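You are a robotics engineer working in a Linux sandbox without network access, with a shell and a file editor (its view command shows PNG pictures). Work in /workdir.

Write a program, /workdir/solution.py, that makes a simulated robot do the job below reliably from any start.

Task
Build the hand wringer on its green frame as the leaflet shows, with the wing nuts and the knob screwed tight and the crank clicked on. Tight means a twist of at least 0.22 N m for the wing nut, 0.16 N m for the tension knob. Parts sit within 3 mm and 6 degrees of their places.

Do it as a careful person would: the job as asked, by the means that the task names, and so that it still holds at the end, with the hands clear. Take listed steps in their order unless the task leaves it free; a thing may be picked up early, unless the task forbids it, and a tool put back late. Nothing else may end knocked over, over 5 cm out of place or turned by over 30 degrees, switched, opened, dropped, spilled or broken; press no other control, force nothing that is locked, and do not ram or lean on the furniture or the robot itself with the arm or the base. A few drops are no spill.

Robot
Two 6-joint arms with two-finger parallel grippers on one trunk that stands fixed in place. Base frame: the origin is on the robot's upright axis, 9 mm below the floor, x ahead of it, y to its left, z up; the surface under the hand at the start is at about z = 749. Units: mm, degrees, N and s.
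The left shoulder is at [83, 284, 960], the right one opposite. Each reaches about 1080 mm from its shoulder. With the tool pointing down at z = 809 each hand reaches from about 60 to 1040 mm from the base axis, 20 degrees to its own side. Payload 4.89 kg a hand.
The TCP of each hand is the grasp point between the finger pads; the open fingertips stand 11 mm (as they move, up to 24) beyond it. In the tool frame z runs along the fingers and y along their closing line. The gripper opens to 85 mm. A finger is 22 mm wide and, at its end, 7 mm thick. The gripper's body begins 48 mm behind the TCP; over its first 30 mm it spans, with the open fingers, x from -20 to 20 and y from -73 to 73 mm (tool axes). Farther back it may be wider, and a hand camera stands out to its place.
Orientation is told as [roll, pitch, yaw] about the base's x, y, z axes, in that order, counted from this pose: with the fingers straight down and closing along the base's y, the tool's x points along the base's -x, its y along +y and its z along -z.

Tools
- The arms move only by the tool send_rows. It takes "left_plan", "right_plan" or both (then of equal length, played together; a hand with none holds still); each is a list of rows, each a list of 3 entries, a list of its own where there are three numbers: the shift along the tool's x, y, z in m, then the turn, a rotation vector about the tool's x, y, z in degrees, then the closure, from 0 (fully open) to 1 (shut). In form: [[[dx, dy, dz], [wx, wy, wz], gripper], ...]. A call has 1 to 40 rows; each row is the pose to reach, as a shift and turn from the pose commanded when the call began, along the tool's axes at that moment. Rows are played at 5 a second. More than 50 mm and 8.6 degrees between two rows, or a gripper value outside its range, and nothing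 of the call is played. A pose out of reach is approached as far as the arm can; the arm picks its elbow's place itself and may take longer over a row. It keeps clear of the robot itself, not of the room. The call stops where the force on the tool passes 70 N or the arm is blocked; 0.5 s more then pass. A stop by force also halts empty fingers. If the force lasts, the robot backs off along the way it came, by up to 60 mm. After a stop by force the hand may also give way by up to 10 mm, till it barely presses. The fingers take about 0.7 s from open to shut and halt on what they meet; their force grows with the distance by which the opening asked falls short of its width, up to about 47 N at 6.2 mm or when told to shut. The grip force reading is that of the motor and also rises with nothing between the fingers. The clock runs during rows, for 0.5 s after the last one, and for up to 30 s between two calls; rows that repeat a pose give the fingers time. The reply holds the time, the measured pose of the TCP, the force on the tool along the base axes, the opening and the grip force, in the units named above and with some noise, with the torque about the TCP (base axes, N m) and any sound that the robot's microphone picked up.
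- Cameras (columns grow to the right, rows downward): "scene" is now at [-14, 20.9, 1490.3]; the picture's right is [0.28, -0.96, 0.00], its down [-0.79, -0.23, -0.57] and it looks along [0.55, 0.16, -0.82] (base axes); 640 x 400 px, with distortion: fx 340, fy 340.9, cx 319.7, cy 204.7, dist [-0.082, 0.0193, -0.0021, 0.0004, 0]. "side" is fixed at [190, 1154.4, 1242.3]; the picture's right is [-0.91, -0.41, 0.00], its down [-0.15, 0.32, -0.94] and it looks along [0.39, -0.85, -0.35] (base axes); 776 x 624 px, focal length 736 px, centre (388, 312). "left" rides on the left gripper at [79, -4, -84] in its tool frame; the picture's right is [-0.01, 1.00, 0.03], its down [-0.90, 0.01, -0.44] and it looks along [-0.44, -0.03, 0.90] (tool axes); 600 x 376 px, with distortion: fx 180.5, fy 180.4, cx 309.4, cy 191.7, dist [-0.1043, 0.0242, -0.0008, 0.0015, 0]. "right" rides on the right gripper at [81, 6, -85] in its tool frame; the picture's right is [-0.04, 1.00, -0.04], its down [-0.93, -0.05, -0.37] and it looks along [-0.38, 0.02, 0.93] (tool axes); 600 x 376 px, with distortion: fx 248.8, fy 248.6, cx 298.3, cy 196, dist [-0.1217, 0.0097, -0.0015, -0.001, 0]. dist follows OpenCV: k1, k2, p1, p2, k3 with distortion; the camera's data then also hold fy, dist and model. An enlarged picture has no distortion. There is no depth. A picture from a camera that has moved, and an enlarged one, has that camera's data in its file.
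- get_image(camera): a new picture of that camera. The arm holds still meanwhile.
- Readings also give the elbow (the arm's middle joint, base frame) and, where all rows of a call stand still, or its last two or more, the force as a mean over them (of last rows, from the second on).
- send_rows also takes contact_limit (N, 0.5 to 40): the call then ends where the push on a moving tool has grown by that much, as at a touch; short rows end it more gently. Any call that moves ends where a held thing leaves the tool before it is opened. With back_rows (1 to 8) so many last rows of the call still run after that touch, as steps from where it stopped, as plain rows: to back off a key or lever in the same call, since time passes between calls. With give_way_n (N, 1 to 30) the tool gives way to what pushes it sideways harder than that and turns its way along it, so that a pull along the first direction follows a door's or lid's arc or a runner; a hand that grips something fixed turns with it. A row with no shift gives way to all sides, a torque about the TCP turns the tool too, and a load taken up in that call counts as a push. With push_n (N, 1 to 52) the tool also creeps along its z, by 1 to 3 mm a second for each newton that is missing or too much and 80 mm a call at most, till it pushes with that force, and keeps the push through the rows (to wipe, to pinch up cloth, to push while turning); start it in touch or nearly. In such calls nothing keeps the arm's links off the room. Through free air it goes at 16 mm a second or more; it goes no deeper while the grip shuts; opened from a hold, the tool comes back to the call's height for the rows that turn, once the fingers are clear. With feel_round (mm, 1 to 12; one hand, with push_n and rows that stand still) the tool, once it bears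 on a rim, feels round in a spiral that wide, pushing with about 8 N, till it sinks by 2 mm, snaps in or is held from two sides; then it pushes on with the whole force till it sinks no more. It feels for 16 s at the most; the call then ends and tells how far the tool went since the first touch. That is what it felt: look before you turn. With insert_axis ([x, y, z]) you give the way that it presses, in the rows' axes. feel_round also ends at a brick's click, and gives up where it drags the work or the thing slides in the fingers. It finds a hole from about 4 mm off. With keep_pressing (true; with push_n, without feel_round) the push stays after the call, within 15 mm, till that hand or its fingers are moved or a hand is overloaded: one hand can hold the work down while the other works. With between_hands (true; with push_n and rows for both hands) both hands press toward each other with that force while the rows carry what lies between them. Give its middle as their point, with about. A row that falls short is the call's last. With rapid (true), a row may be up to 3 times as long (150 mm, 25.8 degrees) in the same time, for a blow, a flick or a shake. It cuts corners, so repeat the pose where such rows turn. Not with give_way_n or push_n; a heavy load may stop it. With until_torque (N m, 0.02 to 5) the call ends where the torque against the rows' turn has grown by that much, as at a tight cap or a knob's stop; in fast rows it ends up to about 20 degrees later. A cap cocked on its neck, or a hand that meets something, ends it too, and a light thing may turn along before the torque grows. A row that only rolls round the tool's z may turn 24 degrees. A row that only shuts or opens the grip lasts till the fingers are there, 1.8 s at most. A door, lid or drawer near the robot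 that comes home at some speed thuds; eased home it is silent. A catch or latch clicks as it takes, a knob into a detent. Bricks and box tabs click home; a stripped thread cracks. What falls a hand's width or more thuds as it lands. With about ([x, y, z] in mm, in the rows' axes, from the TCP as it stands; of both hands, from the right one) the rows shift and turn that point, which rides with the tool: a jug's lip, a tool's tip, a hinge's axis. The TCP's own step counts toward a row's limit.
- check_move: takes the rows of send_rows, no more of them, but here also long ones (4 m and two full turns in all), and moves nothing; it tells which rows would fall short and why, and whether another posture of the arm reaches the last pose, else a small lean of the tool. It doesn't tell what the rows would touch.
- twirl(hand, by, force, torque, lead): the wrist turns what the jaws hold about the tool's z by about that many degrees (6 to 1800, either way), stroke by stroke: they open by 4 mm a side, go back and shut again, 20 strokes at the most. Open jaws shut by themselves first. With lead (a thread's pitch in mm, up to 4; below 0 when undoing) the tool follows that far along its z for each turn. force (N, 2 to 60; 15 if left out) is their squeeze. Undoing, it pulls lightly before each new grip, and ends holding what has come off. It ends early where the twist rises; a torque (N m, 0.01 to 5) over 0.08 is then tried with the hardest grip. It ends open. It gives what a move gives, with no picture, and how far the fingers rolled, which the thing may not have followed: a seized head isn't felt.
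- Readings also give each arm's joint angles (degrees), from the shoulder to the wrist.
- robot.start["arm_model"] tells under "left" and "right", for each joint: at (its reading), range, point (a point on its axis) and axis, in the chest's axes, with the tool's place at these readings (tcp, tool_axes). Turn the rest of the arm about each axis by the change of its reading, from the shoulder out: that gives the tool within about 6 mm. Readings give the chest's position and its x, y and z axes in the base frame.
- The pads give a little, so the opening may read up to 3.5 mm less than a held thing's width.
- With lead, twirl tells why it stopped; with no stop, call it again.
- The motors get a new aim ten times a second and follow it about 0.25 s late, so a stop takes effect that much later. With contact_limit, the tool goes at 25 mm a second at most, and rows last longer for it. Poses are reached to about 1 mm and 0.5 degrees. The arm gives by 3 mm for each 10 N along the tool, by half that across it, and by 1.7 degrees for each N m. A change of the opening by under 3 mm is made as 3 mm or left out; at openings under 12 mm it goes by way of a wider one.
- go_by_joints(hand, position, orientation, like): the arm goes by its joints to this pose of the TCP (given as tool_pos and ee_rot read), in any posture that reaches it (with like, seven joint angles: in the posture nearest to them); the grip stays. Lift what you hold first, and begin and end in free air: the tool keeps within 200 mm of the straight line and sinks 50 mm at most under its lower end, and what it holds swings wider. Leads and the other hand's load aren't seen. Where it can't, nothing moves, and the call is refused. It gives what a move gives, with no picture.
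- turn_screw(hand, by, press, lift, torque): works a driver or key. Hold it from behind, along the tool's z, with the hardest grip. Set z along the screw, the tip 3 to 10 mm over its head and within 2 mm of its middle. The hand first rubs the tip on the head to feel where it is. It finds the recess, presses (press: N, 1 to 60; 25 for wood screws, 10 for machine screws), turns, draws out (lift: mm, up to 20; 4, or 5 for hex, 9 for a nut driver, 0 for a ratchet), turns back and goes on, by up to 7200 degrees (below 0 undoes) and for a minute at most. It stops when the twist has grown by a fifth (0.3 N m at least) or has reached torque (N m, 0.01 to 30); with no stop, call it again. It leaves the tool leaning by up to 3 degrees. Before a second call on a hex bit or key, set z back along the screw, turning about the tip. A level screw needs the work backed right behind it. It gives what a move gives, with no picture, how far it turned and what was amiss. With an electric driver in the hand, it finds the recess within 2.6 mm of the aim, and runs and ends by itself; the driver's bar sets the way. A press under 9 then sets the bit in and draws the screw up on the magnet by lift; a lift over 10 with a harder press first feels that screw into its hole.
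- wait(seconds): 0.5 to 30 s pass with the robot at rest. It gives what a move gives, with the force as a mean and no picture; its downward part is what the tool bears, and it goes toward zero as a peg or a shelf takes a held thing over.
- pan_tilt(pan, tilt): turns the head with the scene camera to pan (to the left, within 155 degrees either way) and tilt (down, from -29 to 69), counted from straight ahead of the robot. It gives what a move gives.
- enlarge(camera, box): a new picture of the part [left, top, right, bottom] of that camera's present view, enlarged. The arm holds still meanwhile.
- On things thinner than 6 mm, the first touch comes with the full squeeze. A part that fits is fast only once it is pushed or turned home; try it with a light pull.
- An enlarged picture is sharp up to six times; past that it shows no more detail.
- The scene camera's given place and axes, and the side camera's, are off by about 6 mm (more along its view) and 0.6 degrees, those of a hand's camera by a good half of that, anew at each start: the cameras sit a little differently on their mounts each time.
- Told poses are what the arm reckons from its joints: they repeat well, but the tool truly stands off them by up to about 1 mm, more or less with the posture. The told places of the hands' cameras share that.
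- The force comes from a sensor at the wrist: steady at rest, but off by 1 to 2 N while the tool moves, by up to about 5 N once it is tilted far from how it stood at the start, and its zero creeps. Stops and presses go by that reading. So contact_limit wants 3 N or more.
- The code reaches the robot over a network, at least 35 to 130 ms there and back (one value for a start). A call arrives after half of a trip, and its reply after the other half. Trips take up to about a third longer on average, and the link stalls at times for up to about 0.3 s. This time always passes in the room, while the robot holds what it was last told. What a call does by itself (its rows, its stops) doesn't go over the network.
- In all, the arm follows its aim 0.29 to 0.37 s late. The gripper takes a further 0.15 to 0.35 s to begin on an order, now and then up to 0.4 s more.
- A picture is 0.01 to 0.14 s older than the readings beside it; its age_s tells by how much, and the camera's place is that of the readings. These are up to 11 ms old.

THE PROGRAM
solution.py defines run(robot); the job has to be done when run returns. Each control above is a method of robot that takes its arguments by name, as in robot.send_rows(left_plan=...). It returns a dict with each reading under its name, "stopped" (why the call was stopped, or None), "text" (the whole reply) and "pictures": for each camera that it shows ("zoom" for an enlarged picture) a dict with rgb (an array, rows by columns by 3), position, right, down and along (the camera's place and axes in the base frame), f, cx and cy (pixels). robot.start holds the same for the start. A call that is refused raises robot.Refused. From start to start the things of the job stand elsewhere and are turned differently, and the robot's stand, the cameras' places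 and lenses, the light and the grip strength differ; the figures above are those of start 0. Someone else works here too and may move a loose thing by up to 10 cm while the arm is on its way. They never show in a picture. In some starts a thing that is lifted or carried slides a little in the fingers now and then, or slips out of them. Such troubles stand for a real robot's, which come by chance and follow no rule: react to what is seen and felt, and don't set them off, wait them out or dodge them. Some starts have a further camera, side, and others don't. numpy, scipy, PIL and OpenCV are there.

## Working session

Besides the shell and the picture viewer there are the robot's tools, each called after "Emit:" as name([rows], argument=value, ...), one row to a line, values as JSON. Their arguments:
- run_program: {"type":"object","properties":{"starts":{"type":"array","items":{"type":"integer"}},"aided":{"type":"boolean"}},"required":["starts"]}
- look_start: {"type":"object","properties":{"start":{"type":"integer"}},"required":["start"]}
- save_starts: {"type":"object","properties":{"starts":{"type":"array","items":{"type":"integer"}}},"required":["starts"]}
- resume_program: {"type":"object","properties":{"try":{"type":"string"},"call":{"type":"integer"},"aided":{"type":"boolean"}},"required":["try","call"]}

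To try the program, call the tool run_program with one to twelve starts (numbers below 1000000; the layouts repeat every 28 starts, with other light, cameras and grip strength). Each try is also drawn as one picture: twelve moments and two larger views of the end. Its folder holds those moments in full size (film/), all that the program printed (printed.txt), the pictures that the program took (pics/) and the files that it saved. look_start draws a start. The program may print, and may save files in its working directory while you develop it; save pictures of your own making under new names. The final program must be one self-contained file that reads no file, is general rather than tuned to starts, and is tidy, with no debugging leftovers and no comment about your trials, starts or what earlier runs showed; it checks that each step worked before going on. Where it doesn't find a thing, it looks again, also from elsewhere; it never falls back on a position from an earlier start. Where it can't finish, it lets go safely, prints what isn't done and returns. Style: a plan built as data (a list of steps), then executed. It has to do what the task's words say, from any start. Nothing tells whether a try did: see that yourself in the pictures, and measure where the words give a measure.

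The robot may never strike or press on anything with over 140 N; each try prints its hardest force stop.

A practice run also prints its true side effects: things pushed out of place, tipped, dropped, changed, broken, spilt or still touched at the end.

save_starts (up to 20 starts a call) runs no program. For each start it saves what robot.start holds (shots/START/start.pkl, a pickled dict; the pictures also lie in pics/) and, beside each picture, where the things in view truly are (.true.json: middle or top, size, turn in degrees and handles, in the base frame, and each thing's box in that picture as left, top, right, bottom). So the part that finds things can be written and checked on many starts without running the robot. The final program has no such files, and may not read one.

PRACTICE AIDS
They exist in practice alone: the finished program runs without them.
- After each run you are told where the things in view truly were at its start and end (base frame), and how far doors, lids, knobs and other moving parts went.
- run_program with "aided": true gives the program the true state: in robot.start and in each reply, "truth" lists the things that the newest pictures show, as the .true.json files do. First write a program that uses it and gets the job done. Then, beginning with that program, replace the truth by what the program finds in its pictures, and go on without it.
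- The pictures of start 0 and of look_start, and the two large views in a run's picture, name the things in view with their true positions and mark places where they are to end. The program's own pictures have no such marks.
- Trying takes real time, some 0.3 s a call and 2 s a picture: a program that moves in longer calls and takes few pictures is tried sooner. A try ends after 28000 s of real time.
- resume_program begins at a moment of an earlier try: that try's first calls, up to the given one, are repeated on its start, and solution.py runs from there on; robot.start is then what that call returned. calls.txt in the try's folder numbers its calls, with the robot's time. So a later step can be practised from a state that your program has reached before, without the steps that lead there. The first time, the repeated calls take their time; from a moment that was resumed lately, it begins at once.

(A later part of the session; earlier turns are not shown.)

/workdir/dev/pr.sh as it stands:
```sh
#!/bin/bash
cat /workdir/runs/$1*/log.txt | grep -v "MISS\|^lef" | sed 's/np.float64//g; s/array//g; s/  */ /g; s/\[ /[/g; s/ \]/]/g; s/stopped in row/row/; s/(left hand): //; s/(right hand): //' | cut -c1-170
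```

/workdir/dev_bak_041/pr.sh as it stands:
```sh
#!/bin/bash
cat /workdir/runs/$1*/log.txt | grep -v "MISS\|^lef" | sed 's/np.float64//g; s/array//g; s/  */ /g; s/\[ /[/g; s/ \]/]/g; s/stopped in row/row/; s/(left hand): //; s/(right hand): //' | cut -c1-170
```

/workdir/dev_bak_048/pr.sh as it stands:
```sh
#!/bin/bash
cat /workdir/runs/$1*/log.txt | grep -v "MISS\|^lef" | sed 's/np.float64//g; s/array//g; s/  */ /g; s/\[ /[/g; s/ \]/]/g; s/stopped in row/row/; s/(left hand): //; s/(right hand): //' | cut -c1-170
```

Emit:
run_program(starts=[296,297,298,299,300,302,303,304], aided=true)

```text
start 296: the program ran to its end; ended at 1485 s after 645 calls; force stops 0; side effects: none; picture: runs/051_start296/film.png
truly, at the start (base frame, mm): drip pan middle [378.0, 194.0, 744.0], turned -85.0 degrees; pale bearing block middle [419.0, 35.0, 745.0], turned 5.0 degrees; dark bearing block middle [227.0, 467.0, 750.0], turned 92.0 degrees; coil spring middle [276.0, -124.0, 747.0], turned -35.0 degrees; feed board middle [531.0, -154.0, 739.0], turned 17.0 degrees; pale bearing block middle [399.0, -19.0, 745.0], turned -170.0 degrees; dark bearing block middle [469.0, 362.0, 750.0], turned 13.0 degrees; coil spring middle [299.0, -76.0, 747.0], turned -68.0 degrees; feed board middle [499.0, -271.0, 739.0], turned 4.0 degrees; grey roller middle [521.0, 466.0, 764.0], turned 103.0 degrees; white roller middle [493.0, 542.0, 764.0], turned 103.0 degrees; pressure bar middle [312.0, 700.0, 739.0], turned 179.0 degrees; top bridge middle [292.0, 107.0, 743.0], turned -90.0 degrees; gear guard middle [251.0, 336.0, 787.0], turned -31.0 degrees; wing nut middle [576.0, 32.0, 742.0], turned 90.0 degrees; wing nut middle [461.0, -341.0, 742.0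], turned 118.0 degrees
truly, at the end (base frame, mm): drip pan middle [503.0, 184.0, 752.0], turned 95.0 degrees; pale bearing block middle [494.0, 289.0, 803.0], turned 95.0 degrees; dark bearing block middle [513.0, 79.0, 878.0], turned 95.0 degrees; coil spring middle [513.0, 79.0, 898.0], turned -74.0 degrees; feed board middle [444.0, 179.0, 819.0], turned 95.0 degrees; pale bearing block middle [513.0, 79.0, 803.0], turned -85.0 degrees; dark bearing block middle [494.0, 289.0, 878.0], turned 95.0 degrees; coil spring middle [495.0, 289.0, 898.0], turned -2.0 degrees; feed board middle [564.0, 189.0, 819.0], turned 95.0 degrees; grey roller middle [505.0, 182.0, 815.0], turned 5.0 degrees; white roller middle [504.0, 191.0, 861.0], turned 5.0 degrees; pressure bar middle [505.0, 184.0, 918.0], turned 95.0 degrees; top bridge middle [504.0, 184.0, 941.0], turned -85.0 degrees; gear guard middle [492.0, 316.0, 837.0], turned -85.0 degrees; wing nut middle [539.0, 81.0, 954.0], turned 69.0 degrees; wing nut middle [469.0, 286.0, 954.0], turned 163.0 degrees
Fitting the wing nut: the wing nut has to be taken in another way.
The wringer is built.

start 297: the program ran to its end; ended at 1422 s after 599 calls; force stops 0; side effects: none; picture: runs/051_start297/film.png
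truly, at the start (base frame, mm): drip pan middle [462.0, 112.0, 747.0], turned -92.0 degrees; pale bearing block middle [522.0, 159.0, 747.0], turned -61.0 degrees; dark bearing block middle [609.0, -74.0, 753.0], turned -107.0 degrees; coil spring middle [533.0, 111.0, 750.0], turned -159.0 degrees; feed board middle [584.0, -284.0, 742.0], turned -14.0 degrees; pale bearing block middle [363.0, -369.0, 747.0], turned -61.0 degrees; dark bearing block middle [448.0, -120.0, 753.0], turned -106.0 degrees; coil spring middle [323.0, -170.0, 750.0], turned -35.0 degrees; feed board middle [623.0, 365.0, 742.0], turned -175.0 degrees; grey roller middle [489.0, 475.0, 767.0], turned 97.0 degrees; white roller middle [469.0, 554.0, 767.0], turned 97.0 degrees; pressure bar middle [556.0, -359.0, 742.0], turned 172.0 degrees; top bridge middle [380.0, 162.0, 746.0], turned -91.0 degrees; gear guard middle [500.0, 276.0, 790.0], turned 159.0 degrees; wing nut middle [668.0, 166.0, 745.0], turned 146.0 degrees; wing nut middle [676.0, 5.0, 745.0], turned -10.0 degrees
truly, at the end (base frame, mm): drip pan middle [590.0, 119.0, 755.0], turned 87.0 degrees; pale bearing block middle [583.0, 15.0, 805.0], turned -93.0 degrees; dark bearing block middle [595.0, 225.0, 881.0], turned -93.0 degrees; coil spring middle [583.0, 15.0, 901.0], turned -147.0 degrees; feed board middle [649.0, 116.0, 822.0], turned 87.0 degrees; pale bearing block middle [595.0, 225.0, 805.0], turned -93.0 degrees; dark bearing block middle [584.0, 15.0, 881.0], turned -93.0 degrees; coil spring middle [595.0, 225.0, 901.0], turned 6.0 degrees; feed board middle [528.0, 123.0, 822.0], turned 87.0 degrees; grey roller middle [588.0, 118.0, 817.0], turned -3.0 degrees; white roller middle [590.0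, 127.0, 863.0], turned -3.0 degrees; pressure bar middle [589.0, 120.0, 921.0], turned -93.0 degrees; top bridge middle [590.0, 120.0, 944.0], turned -93.0 degrees; gear guard middle [597.0, 253.0, 840.0], turned -93.0 degrees; wing nut middle [609.0, 13.0, 957.0], turned -94.0 degrees; wing nut middle [569.0, 226.0, 957.0], turned -125.0 degrees
The wringer is built.

start 298: the program ran to its end; ended at 1407 s after 604 calls; force stops 0; side effects: none; picture: runs/051_start298/film.png
truly, at the start (base frame, mm): drip pan middle [435.0, 230.0, 749.0], turned -84.0 degrees; pale bearing block middle [457.0, -78.0, 749.0], turned -62.0 degrees; dark bearing block middle [340.0, 44.0, 755.0], turned 95.0 degrees; coil spring middle [351.0, 444.0, 752.0], turned -160.0 degrees; feed board middle [609.0, -119.0, 744.0], turned -3.0 degrees; pale bearing block middle [364.0, -45.0, 749.0], turned 21.0 degrees; dark bearing block middle [707.0, 6.0, 755.0], turned -138.0 degrees; coil spring middle [490.0, 92.0, 752.0], turned 122.0 degrees; feed board middle [617.0, -244.0, 744.0], turned 170.0 degrees; grey roller middle [643.0, 623.0, 768.0], turned 111.0 degrees; white roller middle [605.0, 694.0, 768.0], turned 111.0 degrees; pressure bar middle [732.0, 398.0, 744.0], turned 12.0 degrees; top bridge middle [344.0, 229.0, 748.0], turned -87.0 degrees; gear guard middle [474.0, 457.0, 792.0], turned 152.0 degrees; wing nut middle [445.0, -249.0, 747.0], turned -152.0 degrees; wing nut middle [417.0, 564.0, 747.0], turned 49.0 degrees
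truly, at the end (base frame, mm): drip pan middle [564.0, 265.0, 757.0], turned 91.0 degrees; pale bearing block middle [564.0, 161.0, 807.0], turned -89.0 degrees; dark bearing block middle [564.0, 161.0, 883.0], turned 91.0 degrees; coil spring middle [564.0, 162.0, 903.0], turned 171.0 degrees; feed board middle [624.0, 266.0, 824.0], turned -89.0 degrees; pale bearing block middle [561.0, 371.0, 807.0], turned 91.0 degrees; dark bearing block middle [561.0, 371.0, 883.0], turned -89.0 degrees; coil spring middle [562.0, 371.0, 903.0], turned 139.0 degrees; feed board middle [503.0, 265.0, 824.0], turned -89.0 degrees; grey roller middle [564.0, 264.0, 819.0], turned 1.0 degrees; white roller middle [564.0, 274.0, 865.0], turned 1.0 degrees; pressure bar middle [564.0, 266.0, 923.0], turned -89.0 degrees; top bridge middle [563.0, 265.0, 946.0], turned -89.0 degrees; gear guard middle [561.0, 398.0, 842.0], turned -89.0 degrees; wing nut middle [591.0, 161.0, 959.0], turned 145.0 degrees; wing nut middle [536.0, 370.0, 959.0], turned 156.0 degrees
Fitting the drip pan: the fingers did not close on the drip pan.
The wringer is built.

start 299: the program ran to its end; ended at 1195 s after 544 calls; force stops 0; side effects: none; picture: runs/051_start299/film.png
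truly, at the start (base frame, mm): drip pan middle [495.0, 187.0, 757.0], turned -104.0 degrees; pale bearing block middle [542.0, 420.0, 758.0], turned -153.0 degrees; dark bearing block middle [465.0, -196.0, 763.0], turned -71.0 degrees; coil spring middle [727.0, 78.0, 760.0], turned 123.0 degrees; feed board middle [577.0, -88.0, 752.0], turned -13.0 degrees; pale bearing block middle [766.0, 376.0, 758.0], turned -94.0 degrees; dark bearing block middle [550.0, -146.0, 763.0], turned 84.0 degrees; coil spring middle [391.0, 2.0, 760.0], turned -150.0 degrees; feed board middle [595.0, -255.0, 752.0], turned -153.0 degrees; grey roller middle [685.0, 615.0, 777.0], turned 66.0 degrees; white roller middle [708.0, 693.0, 777.0], turned 66.0 degrees; pressure bar middle [590.0, 479.0, 752.0], turned -21.0 degrees; top bridge middle [413.0, 266.0, 756.0], turned -104.0 degrees; gear guard middle [429.0, 631.0, 800.0], turned -7.0 degrees; wing nut middle [430.0, 65.0, 755.0], turned -95.0 degrees; wing nut middle [713.0, 0.0, 755.0], turned -26.0 degrees
truly, at the end (base frame, mm): drip pan middle [615.0, 248.0, 765.0], turned -95.0 degrees; pale bearing block middle [623.0, 354.0, 816.0], turned 85.0 degrees; dark bearing block middle [606.0, 145.0, 891.0], turned -94.0 degrees; coil spring middle [607.0, 145.0, 911.0], turned 140.0 degrees; feed board middle [554.0, 253.0, 832.0], turned 85.0 degrees; pale bearing block middle [606.0, 145.0, 816.0], turned -95.0 degrees; dark bearing block middle [623.0, 354.0, 891.0], turned 85.0 degrees; coil spring middle [622.0, 354.0, 911.0], turned -123.0 degrees; feed board middle [674.0, 244.0, 832.0], turned -94.0 degrees; grey roller middle [615.0, 247.0, 828.0], turned -5.0 degrees; white roller middle [616.0, 257.0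, 873.0], turned -5.0 degrees; pressure bar middle [615.0, 248.0, 931.0], turned 86.0 degrees; top bridge middle [616.0, 248.0, 954.0], turned -95.0 degrees; gear guard middle [625.0, 382.0, 850.0], turned -95.0 degrees; wing nut middle [633.0, 142.0, 967.0], turned -58.0 degrees; wing nut middle [597.0, 355.0, 967.0], turned -72.0 degrees
Fitting the gear guard: the gear guard has to be taken in another way.
The wringer is built.

start 300: the program ran to its end; ended at 1283 s after 603 calls; force stops 0; side effects: none; picture: runs/051_start300/film.png
truly, at the start (base frame, mm): drip pan middle [561.0, 247.0, 754.0], turned -84.0 degrees; pale bearing block middle [555.0, 560.0, 755.0], turned 143.0 degrees; dark bearing block middle [559.0, 54.0, 760.0], turned -2.0 degrees; coil spring middle [617.0, 92.0, 757.0], turned 22.0 degrees; feed board middle [791.0, -83.0, 749.0], turned 11.0 degrees; pale bearing block middle [804.0, 432.0, 755.0], turned 94.0 degrees; dark bearing block middle [683.0, 412.0, 760.0], turned 121.0 degrees; coil spring middle [807.0, 123.0, 757.0], turned -69.0 degrees; feed board middle [862.0, -215.0, 749.0], turned -86.0 degrees; grey roller middle [779.0, 614.0, 774.0], turned 103.0 degrees; white roller middle [751.0, 690.0, 774.0], turned 103.0 degrees; pressure bar middle [747.0, 534.0, 749.0], turned 2.0 degrees; top bridge middle [646.0, 235.0, 753.0], turned -82.0 degrees; gear guard middle [542.0, 432.0, 797.0], turned 29.0 degrees; wing nut middle [662.0, -9.0, 752.0], turned 52.0 degrees; wing nut middle [761.0, -176.0, 752.0], turned -78.0 degrees
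truly, at the end (base frame, mm): drip pan middle [784.0, 264.0, 762.0], turned 95.0 degrees; pale bearing block middle [774.0, 370.0, 813.0], turned 95.0 degrees; dark bearing block middle [774.0, 370.0, 888.0], turned 95.0 degrees; coil spring middle [774.0, 370.0, 908.0], turned 11.0 degrees; feed board middle [722.0, 260.0, 829.0], turned 95.0 degrees; pale bearing block middle [792.0, 161.0, 813.0], turned 95.0 degrees; dark bearing block middle [792.0, 160.0, 888.0], turned 95.0 degrees; coil spring middle [793.0, 162.0, 908.0], turned -154.0 degrees; feed board middle [844.0, 270.0, 829.0], turned -85.0 degrees; grey roller middle [782.0, 263.0, 825.0], turned 5.0 degrees; white roller middle [783.0, 272.0, 870.0], turned 5.0 degrees; pressure bar middle [784.0, 266.0, 928.0], turned -85.0 degrees; top bridge middle [783.0, 265.0, 951.0], turned -85.0 degrees; gear guard middle [771.0, 397.0, 847.0], turned -85.0 degrees; wing nut middle [748.0, 367.0, 964.0], turned 159.0 degrees; wing nut middle [818.0, 162.0, 964.0], turned 44.0 degrees
Fitting the dark bearing block: the fingers did not close on the dark bearing block.
The wringer is built.

start 302: the program ran to its end; ended at 1476 s after 635 calls; force stops 0; side effects: none; picture: runs/051_start302/film.png
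truly, at the start (base frame, mm): drip pan middle [634.0, 165.0, 760.0], turned -81.0 degrees; pale bearing block middle [637.0, -68.0, 761.0], turned 30.0 degrees; dark bearing block middle [640.0, 367.0, 766.0], turned 107.0 degrees; coil spring middle [589.0, -95.0, 763.0], turned 60.0 degrees; feed board middle [842.0, -123.0, 755.0], turned 13.0 degrees; pale bearing block middle [606.0, -350.0, 761.0], turned -27.0 degrees; dark bearing block middle [707.0, 145.0, 766.0], turned 99.0 degrees; coil spring middle [679.0, -299.0, 763.0], turned -75.0 degrees; feed board middle [858.0, -273.0, 755.0], turned 60.0 degrees; grey roller middle [856.0, 552.0, 780.0], turned 127.0 degrees; white roller middle [800.0, 610.0, 780.0], turned 127.0 degrees; pressure bar middle [803.0, 382.0, 755.0], turned 4.0 degrees; top bridge middle [542.0, 248.0, 759.0], turned -86.0 degrees; gear guard middle [549.0, 437.0, 803.0], turned 120.0 degrees; wing nut middle [667.0, 290.0, 758.0], turned 162.0 degrees; wing nut middle [720.0, 60.0, 758.0], turned -130.0 degrees
truly, at the end (base frame, mm): drip pan middle [782.0, 197.0, 768.0], turned 95.0 degrees; pale bearing block middle [771.0, 301.0, 819.0], turned 96.0 degrees; dark bearing block middle [771.0, 301.0, 894.0], turned 95.0 degrees; coil spring middle [771.0, 300.0, 914.0], turned 112.0 degrees; feed board middle [721.0, 190.0, 835.0], turned 96.0 degrees; pale bearing block middle [791.0, 92.0, 819.0], turned -84.0 degrees; dark bearing block middle [791.0, 92.0, 894.0], turned 96.0 degrees; coil spring middle [791.0, 91.0, 914.0], turned -68.0 degrees; feed board middle [841.0, 202.0, 835.0], turned 96.0 degrees; grey roller middle [781.0, 194.0, 831.0], turned 6.0 degrees; white roller middle [780.0, 203.0, 877.0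], turned 6.0 degrees; pressure bar middle [782.0, 196.0, 934.0], turned 95.0 degrees; top bridge middle [782.0, 195.0, 957.0], turned -84.0 degrees; gear guard middle [769.0, 328.0, 853.0], turned -85.0 degrees; wing nut middle [817.0, 94.0, 970.0], turned -165.0 degrees; wing nut middle [745.0, 298.0, 970.0], turned 134.0 degrees
The wringer is built.

start 303: the program ran to its end; ended at 1830 s after 761 calls; force stops 0; side effects: none; picture: runs/051_start303/film.png
truly, at the start (base frame, mm): drip pan middle [348.0, 233.0, 747.0], turned -87.0 degrees; pale bearing block middle [333.0, -63.0, 748.0], turned -7.0 degrees; dark bearing block middle [349.0, 46.0, 753.0], turned -16.0 degrees; coil spring middle [552.0, 6.0, 750.0], turned 62.0 degrees; feed board middle [571.0, 455.0, 742.0], turned 164.0 degrees; pale bearing block middle [469.0, 388.0, 748.0], turned 129.0 degrees; dark bearing block middle [530.0, -92.0, 753.0], turned 168.0 degrees; coil spring middle [403.0, 312.0, 750.0], turned 156.0 degrees; feed board middle [417.0, -285.0, 742.0], turned -90.0 degrees; grey roller middle [501.0, 589.0, 767.0], turned 86.0 degrees; white roller middle [496.0, 670.0, 767.0], turned 86.0 degrees; pressure bar middle [477.0, -162.0, 742.0], turned -8.0 degrees; top bridge middle [262.0, 172.0, 746.0], turned -85.0 degrees; gear guard middle [284.0, 532.0, 790.0], turned -40.0 degrees; wing nut middle [335.0, -355.0, 745.0], turned -9.0 degrees; wing nut middle [352.0, 424.0, 745.0], turned 144.0 degrees
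truly, at the end (base frame, mm): drip pan middle [489.0, 204.0, 755.0], turned 92.0 degrees; pale bearing block middle [494.0, 100.0, 806.0], turned 92.0 degrees; dark bearing block middle [486.0, 310.0, 881.0], turned 92.0 degrees; coil spring middle [486.0, 309.0, 901.0], turned 78.0 degrees; feed board middle [429.0, 202.0, 822.0], turned 92.0 degrees; dark bearing block middle [494.0, 100.0, 881.0], turned 92.0 degrees; coil spring middle [493.0, 99.0, 901.0], turned 149.0 degrees; feed board middle [550.0, 206.0, 822.0], turned -88.0 degrees; grey roller middle [489.0, 202.0, 818.0], turned 2.0 degrees; white roller middle [488.0, 212.0, 864.0], turned -178.0 degrees; pressure bar middle [489.0, 204.0, 921.0], turned 92.0 degrees; top bridge middle [489.0, 204.0, 944.0], turned 92.0 degrees; gear guard middle [483.0, 338.0, 840.0], turned -88.0 degrees; wing nut middle [519.0, 100.0, 957.0], turned 87.0 degrees; wing nut middle [459.0, 308.0, 957.0], turned 115.0 degrees; tension knob middle [489.0, 204.0, 959.0], turned -161.0 degrees
Fitting the grey roller: the grey roller slipped from the fingers.
Fitting the coil spring: the fingers did not close on the coil spring.
Fitting the coil spring: the fingers did not close on the coil spring.
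Fitting the wing nut: the wing nut slipped from the fingers.
Fitting the wing nut: the fingers did not close on the wing nut.
Fitting the wing nut: stopped in row 1 (right hand): the held thing left the tool; the commanded pose is now the measured one.
Fitting the crank: the crank slipped from the fingers.
The wringer is built.

start 304: the program ran to its end; ended at 1440 s after 636 calls; force stops 0; side effects: none; picture: runs/051_start304/film.png
truly, at the start (base frame, mm): drip pan middle [395.0, 126.0, 742.0], turned -90.0 degrees; pale bearing block middle [589.0, -42.0, 742.0], turned 54.0 degrees; dark bearing block middle [328.0, -41.0, 748.0], turned -51.0 degrees; coil spring middle [284.0, -195.0, 745.0], turned 21.0 degrees; feed board middle [452.0, -249.0, 737.0], turned -165.0 degrees; pale bearing block middle [402.0, 383.0, 742.0], turned -112.0 degrees; dark bearing block middle [482.0, -21.0, 748.0], turned 12.0 degrees; coil spring middle [284.0, -357.0, 745.0], turned 168.0 degrees; feed board middle [454.0, 665.0, 737.0], turned 15.0 degrees; grey roller middle [577.0, 441.0, 762.0], turned 86.0 degrees; white roller middle [579.0, 521.0, 762.0], turned 86.0 degrees; pressure bar middle [501.0, -317.0, 737.0], turned -172.0 degrees; top bridge middle [305.0, 177.0, 741.0], turned -93.0 degrees; gear guard middle [466.0, 333.0, 785.0], turned 102.0 degrees; wing nut middle [616.0, 49.0, 740.0], turned 152.0 degrees; wing nut middle [383.0, 480.0, 740.0], turned 143.0 degrees
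truly, at the end (base frame, mm): drip pan middle [515.0, 145.0, 750.0], turned 88.0 degrees; pale bearing block middle [510.0, 41.0, 800.0], turned -92.0 degrees; dark bearing block middle [518.0, 251.0, 876.0], turned -92.0 degrees; coil spring middle [518.0, 251.0, 896.0], turned 70.0 degrees; feed board middle [576.0, 144.0, 817.0], turned -92.0 degrees; pale bearing block middle [518.0, 251.0, 800.0], turned -92.0 degrees; dark bearing block middle [510.0, 41.0, 876.0], turned 88.0 degrees; coil spring middle [511.0, 42.0, 896.0], turned -180.0 degrees; feed board middle [454.0, 148.0, 817.0], turned -92.0 degrees; grey roller middle [515.0, 144.0, 813.0], turned -2.0 degrees; white roller middle [516.0, 154.0, 858.0], turned -2.0 degrees; pressure bar middle [515.0, 146.0, 916.0], turned -92.0 degrees; top bridge middle [515.0, 146.0, 939.0], turned -92.0 degrees; gear guard middle [519.0, 278.0, 835.0], turned -92.0 degrees; wing nut middle [537.0, 40.0, 952.0], turned -97.0 degrees; wing nut middle [493.0, 251.0, 952.0], turned -67.0 degrees
Fitting the dark bearing block: the fingers did not close on the dark bearing block.
Fitting the feed board: the feed board slipped from the fingers.
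The wringer is built.
```

```bash
cd /workdir/dev && for s in 296 297 298 299 300 302 303 304; do echo "-- $s"; ./pr.sh 051_start$s | awk '/^== crank/{p=1} p' | grep -E "square|wound" | tail -4; done; python3 near.py 051 | tail -30
```

```text
-- 296
 square 0.75 [-0.39 1.24 0.71 -0. -70.89 -0.01]
 wound 0 False [0.45 0.67 0.34] [0.9 0.4 0.2] None (([14.94, 1.32, -0.]), 5.057859155605167)
 square 0.78 [-0.96 0.77 0.77 -0.02 0.68 0.02]
-- 297
 wound 9.44 False [0.27 -0.04 0.49] [0.9 -1.3 -0.5] None (([15.97, 13.78, -0.]), -5.2122913584846655)
 square 0.78 [-1.06 1.15 0.41 -0.02 8.82 0.02]
 wound 0 False [0.17 0.06 -0.26] [-0.8 -1.6 0.7] None (([14.98, -0.84, 0.]), -3.226345749757241)
 square 0.79 [-0.89 1.17 -0.51 -0.01 -1.3 0.02]
-- 298
 square 0.77 [-1.32 1.89 1.25 0.01 -73.91 -0.]
 wound 0 False [0.22 0.29 0.31] [2.1 -0.1 0.7] None (([14.94, 14.89, -0.]), -1.0951210535620368)
 square 0.78 [-1.6 1.84 1.22 -0.02 -0.8 0.03]
-- 299
 square 0.75 [-0.63 1.35 0.35 -0.02 -68.25 0.01]
 wound 0 False [-1.53 -0.51 -0.04] [-0.5 0.7 1.3] None (([16.26, 13.43, -0.]), -6.446968094149372)
 square 0.78 [-0.81 0.47 0.57 -0.03 0.78 0.01]
-- 300
 wound 7.72 False [-0.52 0.19 -0.16] [0. 0. -0.1] None (([29.88, 2.64, -0.]), 5.0549579468482015)
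 square 0.86 [-1.13 1.12 -0.18 -0.05 8.67 0.02]
 wound 0 False [0.19 0.61 0.09] [-0.6 0.2 0.1] None (([14.94, 1.32, -0.]), 5.054957946848203)
 square 0.78 [-1.05 1.24 -1.54 -0.01 -3.08 0.03]
-- 302
 wound 9.62 False [0.01 -0.09 0.06] [-0.3 0.2 0.6] None (([29.85, 2.95, -0.]), 5.644575722156881)
 square 0.88 [-1.48 1.13 0.78 -0.07 10.11 0.04]
 wound 0 False [-0.21 0.05 -0.33] [-0.7 -0.4 0.4] None (([14.93, 1.48, -0.]), 5.644575722156881)
 square 0.79 [-1.64 1.31 -1.31 -0.02 -1.42 0.05]
-- 303
 square 0.69 [-0.18 -2.26 0.9 0.12 7.18 0.04]
 square 0.81 [-0.78 1.03 0.28 0.01 90.59 0.02]
 wound 0 False [0.07 -0.24 0.2] [-1.9 -0.6 0.8] None (([14.99, 0.59, -0.]), 2.266811574733065)
 square 0.79 [-1.25 0.72 -0.4 -0.01 0.08 0.03]
-- 304
 square 0.78 [-1.19 1.13 0.94 0.01 -73.76 -0.02]
 wound 0 False [-0.01 0.25 0.05] [1.7 1. -1.4] None (([14.99, -0.55, 0.]), -2.1086134435664845)
 square 0.78 [-1.06 0.98 1.1 -0.02 0.98 0.02]
051_296 cal3.67 | coil:seat 0.69/1.47 | T0.36@0.3 | loc wing 0.33 | T0.45@-0.2 | T0.27@0.7 | push T -2.14 35N snap
051_297 cal5.48 | white:f(66,-0) | loc coil 0.55 | coil:seat 0.64/0.63 | loc coil 0.57 | gear:hidden | gear:f(9,-1) | wing:guide 0.5 | T0.36@0.3 | T0.36@-0.6 | T0.28@0.5 | push T -2.46 35N snap
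051_298 cal5.2 | loc coil 0.49 | T0.35@-0.0 | loc wing 0.23 | T0.38@-0.0 | T0.25@0.8 | push T -2.98 27N snap | crank:f(11,13,12,-0)
051_299 cal3.19 | gear:seat 0.92/2.36 | T0.49@1.2 | T0.35@1.0 | T0.25@1.5 | MISS | MISS | push T -2.82 45N snap | crank:f(12,12,-0)
051_300 cal3.38 | loc coil 0.56 | coil:seat 0.64/1.09 | coil:seat 0.61/1.26 | T0.39@1.3 | T0.35@0.3 | T0.26@1.8 | MISS | MISS | push T -2.58 36N snap
051_302 cal1.98 | loc coil 0.56 | wing:f(14,8) | T0.37@0.5 | loc wing 0.2 | T0.36@0.7 | T0.27@1.4 | MISS | MISS | MISS | push T -2.32 40N snap
051_303 cal3.75 | SLIP(91 dz53) | loc coil 0.0 | loc coil 0.0 | loc coil 0.59 | coil:guide 0.59 | T0.39@1.1 | SLIP(430 dz63) | loc wing 0.18 | T0.40@-0.5 | T0.27@0.7 | HEARD:thud | SLIP(694 dz110) | square 0.69 | push T -1.73 25N snap
051_304 cal3.03 | coil:seat 0.64/0.63 | T0.40@0.7 | T0.41@-0.0 | T0.25@1.2 | HEARD:thud | SLIP(540 dz239) | push T -2.51 35N snap
```

```bash
cd /workdir/dev && python3 strip.py && awk 'length>130' ../solution.py | wc -l && wc ../solution.py && cp ../solution.py ../final_v3.py && sed -n 1,200p ../solution.py
```

```text
unknown set()
unused set() set()
2425 lines; over 140: []
0
  2424  16644 133414 ../solution.py
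"""Builds the hand wringer on its green frame.

The parts are modelled as solids. The hands' cameras are calibrated on the frame, the parts are found on the table by
their colours and outlines, and each pose is measured by fitting the model to the pictures' edges. PLAN, at the end of
the file, lists the leaflet's steps. A step takes its part (turning it over first if need be), measures it in the
fingers, leads it into its guides by touch and checks that it sits; after any trouble it looks again and retries.
"""
import copy
import functools
import heapq
import itertools
import math
from dataclasses import dataclass, replace

import cv2
import numpy as np
from scipy.optimize import least_squares
from scipy.spatial import ConvexHull, KDTree
from scipy.spatial.transform import Rotation


# ---------------------------------------------------------------- poses (4 x 4 matrices, mm and degrees)

def shift(x=0.0, y=0.0, z=0.0):
    T = np.eye(4)
    T[:3, 3] = x, y, z
    return T


def turn(x=0.0, y=0.0, z=0.0):
    T = np.eye(4)
    T[:3, :3] = cv2.Rodrigues(np.radians(np.array([x, y, z], float)))[0]
    return T


def motion(six):
    """The pose that is shifted by the first three numbers and turned by the last three."""
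    T = turn(*six[3:])
    T[:3, 3] = six[:3]
    return T


def six_of(T):
    return np.r_[T[:3, 3], Rotation.from_matrix(T[:3, :3]).as_rotvec(degrees=True)]


def inv(T):
    U = np.eye(4)
    U[:3, :3] = T[:3, :3].T
    U[:3, 3] = -T[:3, :3].T @ T[:3, 3]
    return U


def apply(T, points):
    return np.asarray(points, float) @ T[:3, :3].T + T[:3, 3]


def unit(v):
    v = np.asarray(v, float)
    return v / np.maximum(np.linalg.norm(v, axis=-1, keepdims=True), 1e-9)


def heading(v):
    return math.degrees(math.atan2(v[1], v[0]))


def upright(pose):
    return shift(*pose[:3, 3]) @ turn(z=heading(pose[:3, 0]))


def wrap(angle, period=360.0):
    return (angle + period / 2) % period - period / 2


def apart(A, B):
    """Distance and angle between two poses."""
    d = six_of(inv(A) @ B)
    return np.linalg.norm(d[:3]), np.linalg.norm(d[3:])


# ---------------------------------------------------------------- shapes made of convex solids

def box(xs, ys, zs):
    return np.array([(x, y, z) for x in xs for y in ys for z in zs], float)


def pm(half):
    return -half, half


def lathe(profile, at=(0, 0, 0), axis=2, sides=24):
    """A solid of revolution from (radius, height) pairs."""
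    a = np.arange(sides) * 2 * np.pi / sides
    points = np.vstack([np.c_[r * np.cos(a), r * np.sin(a), np.full(sides, h)] for r, h in profile])
    return np.roll(points, axis + 1, axis=1) + at


def mirrored(solids, *axes):
    for axis in axes:
        solids = list(solids) + [s * np.where(np.arange(3) == axis, -1, 1) for s in solids]
    return solids


class Shape:
    """A union of convex solids, with the rims of its holes, and points strewn along its edges."""

    def __init__(self, solids, rims=(), step=2.0):
        self.solids = solids
        self.corners = np.vstack(list(solids) + [ring for ring, _ in rims])
        planes, edges, first = [], [], 0
        for k, solid in enumerate(solids):
            hull = ConvexHull(solid)
            planes.append(np.unique(hull.equations.round(5), axis=0))
            for i, (triangle, others) in enumerate(zip(hull.simplices, hull.neighbors)):
                for opposite, j in enumerate(others):
                    n1, n2 = hull.equations[i, :3], hull.equations[j, :3]
                    if i < j and n1 @ n2 < 0.9995:
                        edges.append((*(np.delete(triangle, opposite) + first), k, *n1, *n2))
            first += len(solid)
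        for ring, normal in rims:
            edges += [(first + i, first + (i + 1) % len(ring), -1, *normal, *normal) for i in range(len(ring))]
            first += len(ring)
        self.planes = np.vstack(planes)
        self.starts = np.cumsum([0] + [len(p) for p in planes[:-1]])
        self._strew(np.array(edges), step)
        self.low, self.high = self.corners.min(0), self.corners.max(0)
        self.centre = (self.low + self.high) / 2
        self.radius = np.linalg.norm(self.corners - self.centre, axis=1).max()
        skin = np.vstack([self.corners, self.points])
        self.skin = skin[np.unique(np.round(skin / 4), axis=0, return_index=True)[1]]

    def _strew(self, edges, step):
        ends = edges[:, :2].astype(int)
        length = np.linalg.norm(self.corners[ends[:, 1]] - self.corners[ends[:, 0]], axis=1)
        count = np.maximum(1, np.round(length / step)).astype(int)
        which = np.repeat(np.arange(len(edges)), count)
        part = np.concatenate([(np.arange(n) + 0.5) / n for n in count])
        a, b = self.corners[ends[which, 0]], self.corners[ends[which, 1]]
        points, n1, n2 = a + (b - a) * part[:, None], edges[which, 3:6], edges[which, 6:9]
        rim = edges[which, 2] < 0
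        off1 = self.depth(points + 0.1 * unit(n1 - n2) + 0.02 * n1) > 0
        off2 = self.depth(points + 0.1 * unit(n2 - n1) + 0.02 * n2) > 0
        ahead = self.depth(points + 0.1 * unit(n1 + n2)) > 0
        keep = rim | ~(off1 | off2) | ((off1 != off2) & ahead)
        self.points, self.along = points[keep], unit(b - a)[keep]
        self.n1, self.n2 = n1[keep], n2[keep]
        self.sharp = (rim | ((n1 * n2).sum(1) < 0.87))[keep]
        self.weight = (length / count / step)[which][keep]

    def depth(self, points):
        """How deep each point lies inside the shape (negative outside)."""
        height = points @ self.planes[:, :3].T + self.planes[:, 3]
        return -np.maximum.reduceat(height, self.starts, axis=1).min(1)

    def hides(self, eye, points, slack=0.5):
        """Whether the shape lies between the eye and each point."""
        ray = (points - eye).astype(np.float32)
        rate = ray @ self.planes[:, :3].T.astype(np.float32)
        rate[np.abs(rate) < 1e-6] = 1e-6
        at = -(self.planes[:, :3] @ eye + self.planes[:, 3] + 0.05).astype(np.float32) / rate
        enter = np.maximum.reduceat(np.where(rate < 0, at, 0), self.starts, axis=1)
        leave = np.minimum.reduceat(np.where(rate > 0, at, 1), self.starts, axis=1)
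        return ((leave - enter) * np.linalg.norm(ray, axis=1)[:, None] > slack * 0.1).any(1)

    def edges_seen(self, eye, most=None):
        """Indices of the edge points that show from the eye, and which of them are on an outline."""
        to_eye = eye - self.points
        f1, f2 = (self.n1 * to_eye).sum(1) > 0, (self.n2 * to_eye).sum(1) > 0
        index = np.flatnonzero((f1 != f2) | (self.sharp & f1))
        if most and len(index) > most:
            index = index[np.linspace(0, len(index) - 1, most).astype(int)]
        index = index[~self.hides(eye, self.points[index])]
        return index, (f1 != f2)[index]


def distance(shape, pose, other, other_pose, limit):
    """About how far two shapes are apart, up to the limit; negative where they overlap."""
    T = inv(other_pose) @ pose
    if np.linalg.norm(apply(T, shape.centre) - other.centre) < shape.radius + other.radius + limit:
        for a, b, U in ((shape, other, T), (other, shape, inv(T))):
            points = apply(U, a.skin)
            points = points[((points > b.low - limit) & (points < b.high + limit)).all(1)]
            if len(points):
                limit = min(limit, -b.depth(points).max())
    return limit


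# ---------------------------------------------------------------- pictures

class Picture:
    """A picture with its camera. A hand's picture keeps the tool's pose, so the camera's mount can be corrected."""

    def __init__(self, data, pose=None, tool=None):
        self.rgb = data["rgb"]
        self.height, self.width = self.rgb.shape[:2]
        self.f = np.array([data["f"], data.get("fy", data["f"])], float)
        self.centre = np.array([data["cx"], data["cy"]], float)
        self.dist = None if data.get("dist") is None else np.array(data["dist"], float)
        self.pose = camera_pose(data) if pose is None else pose
        self.tool = tool
```

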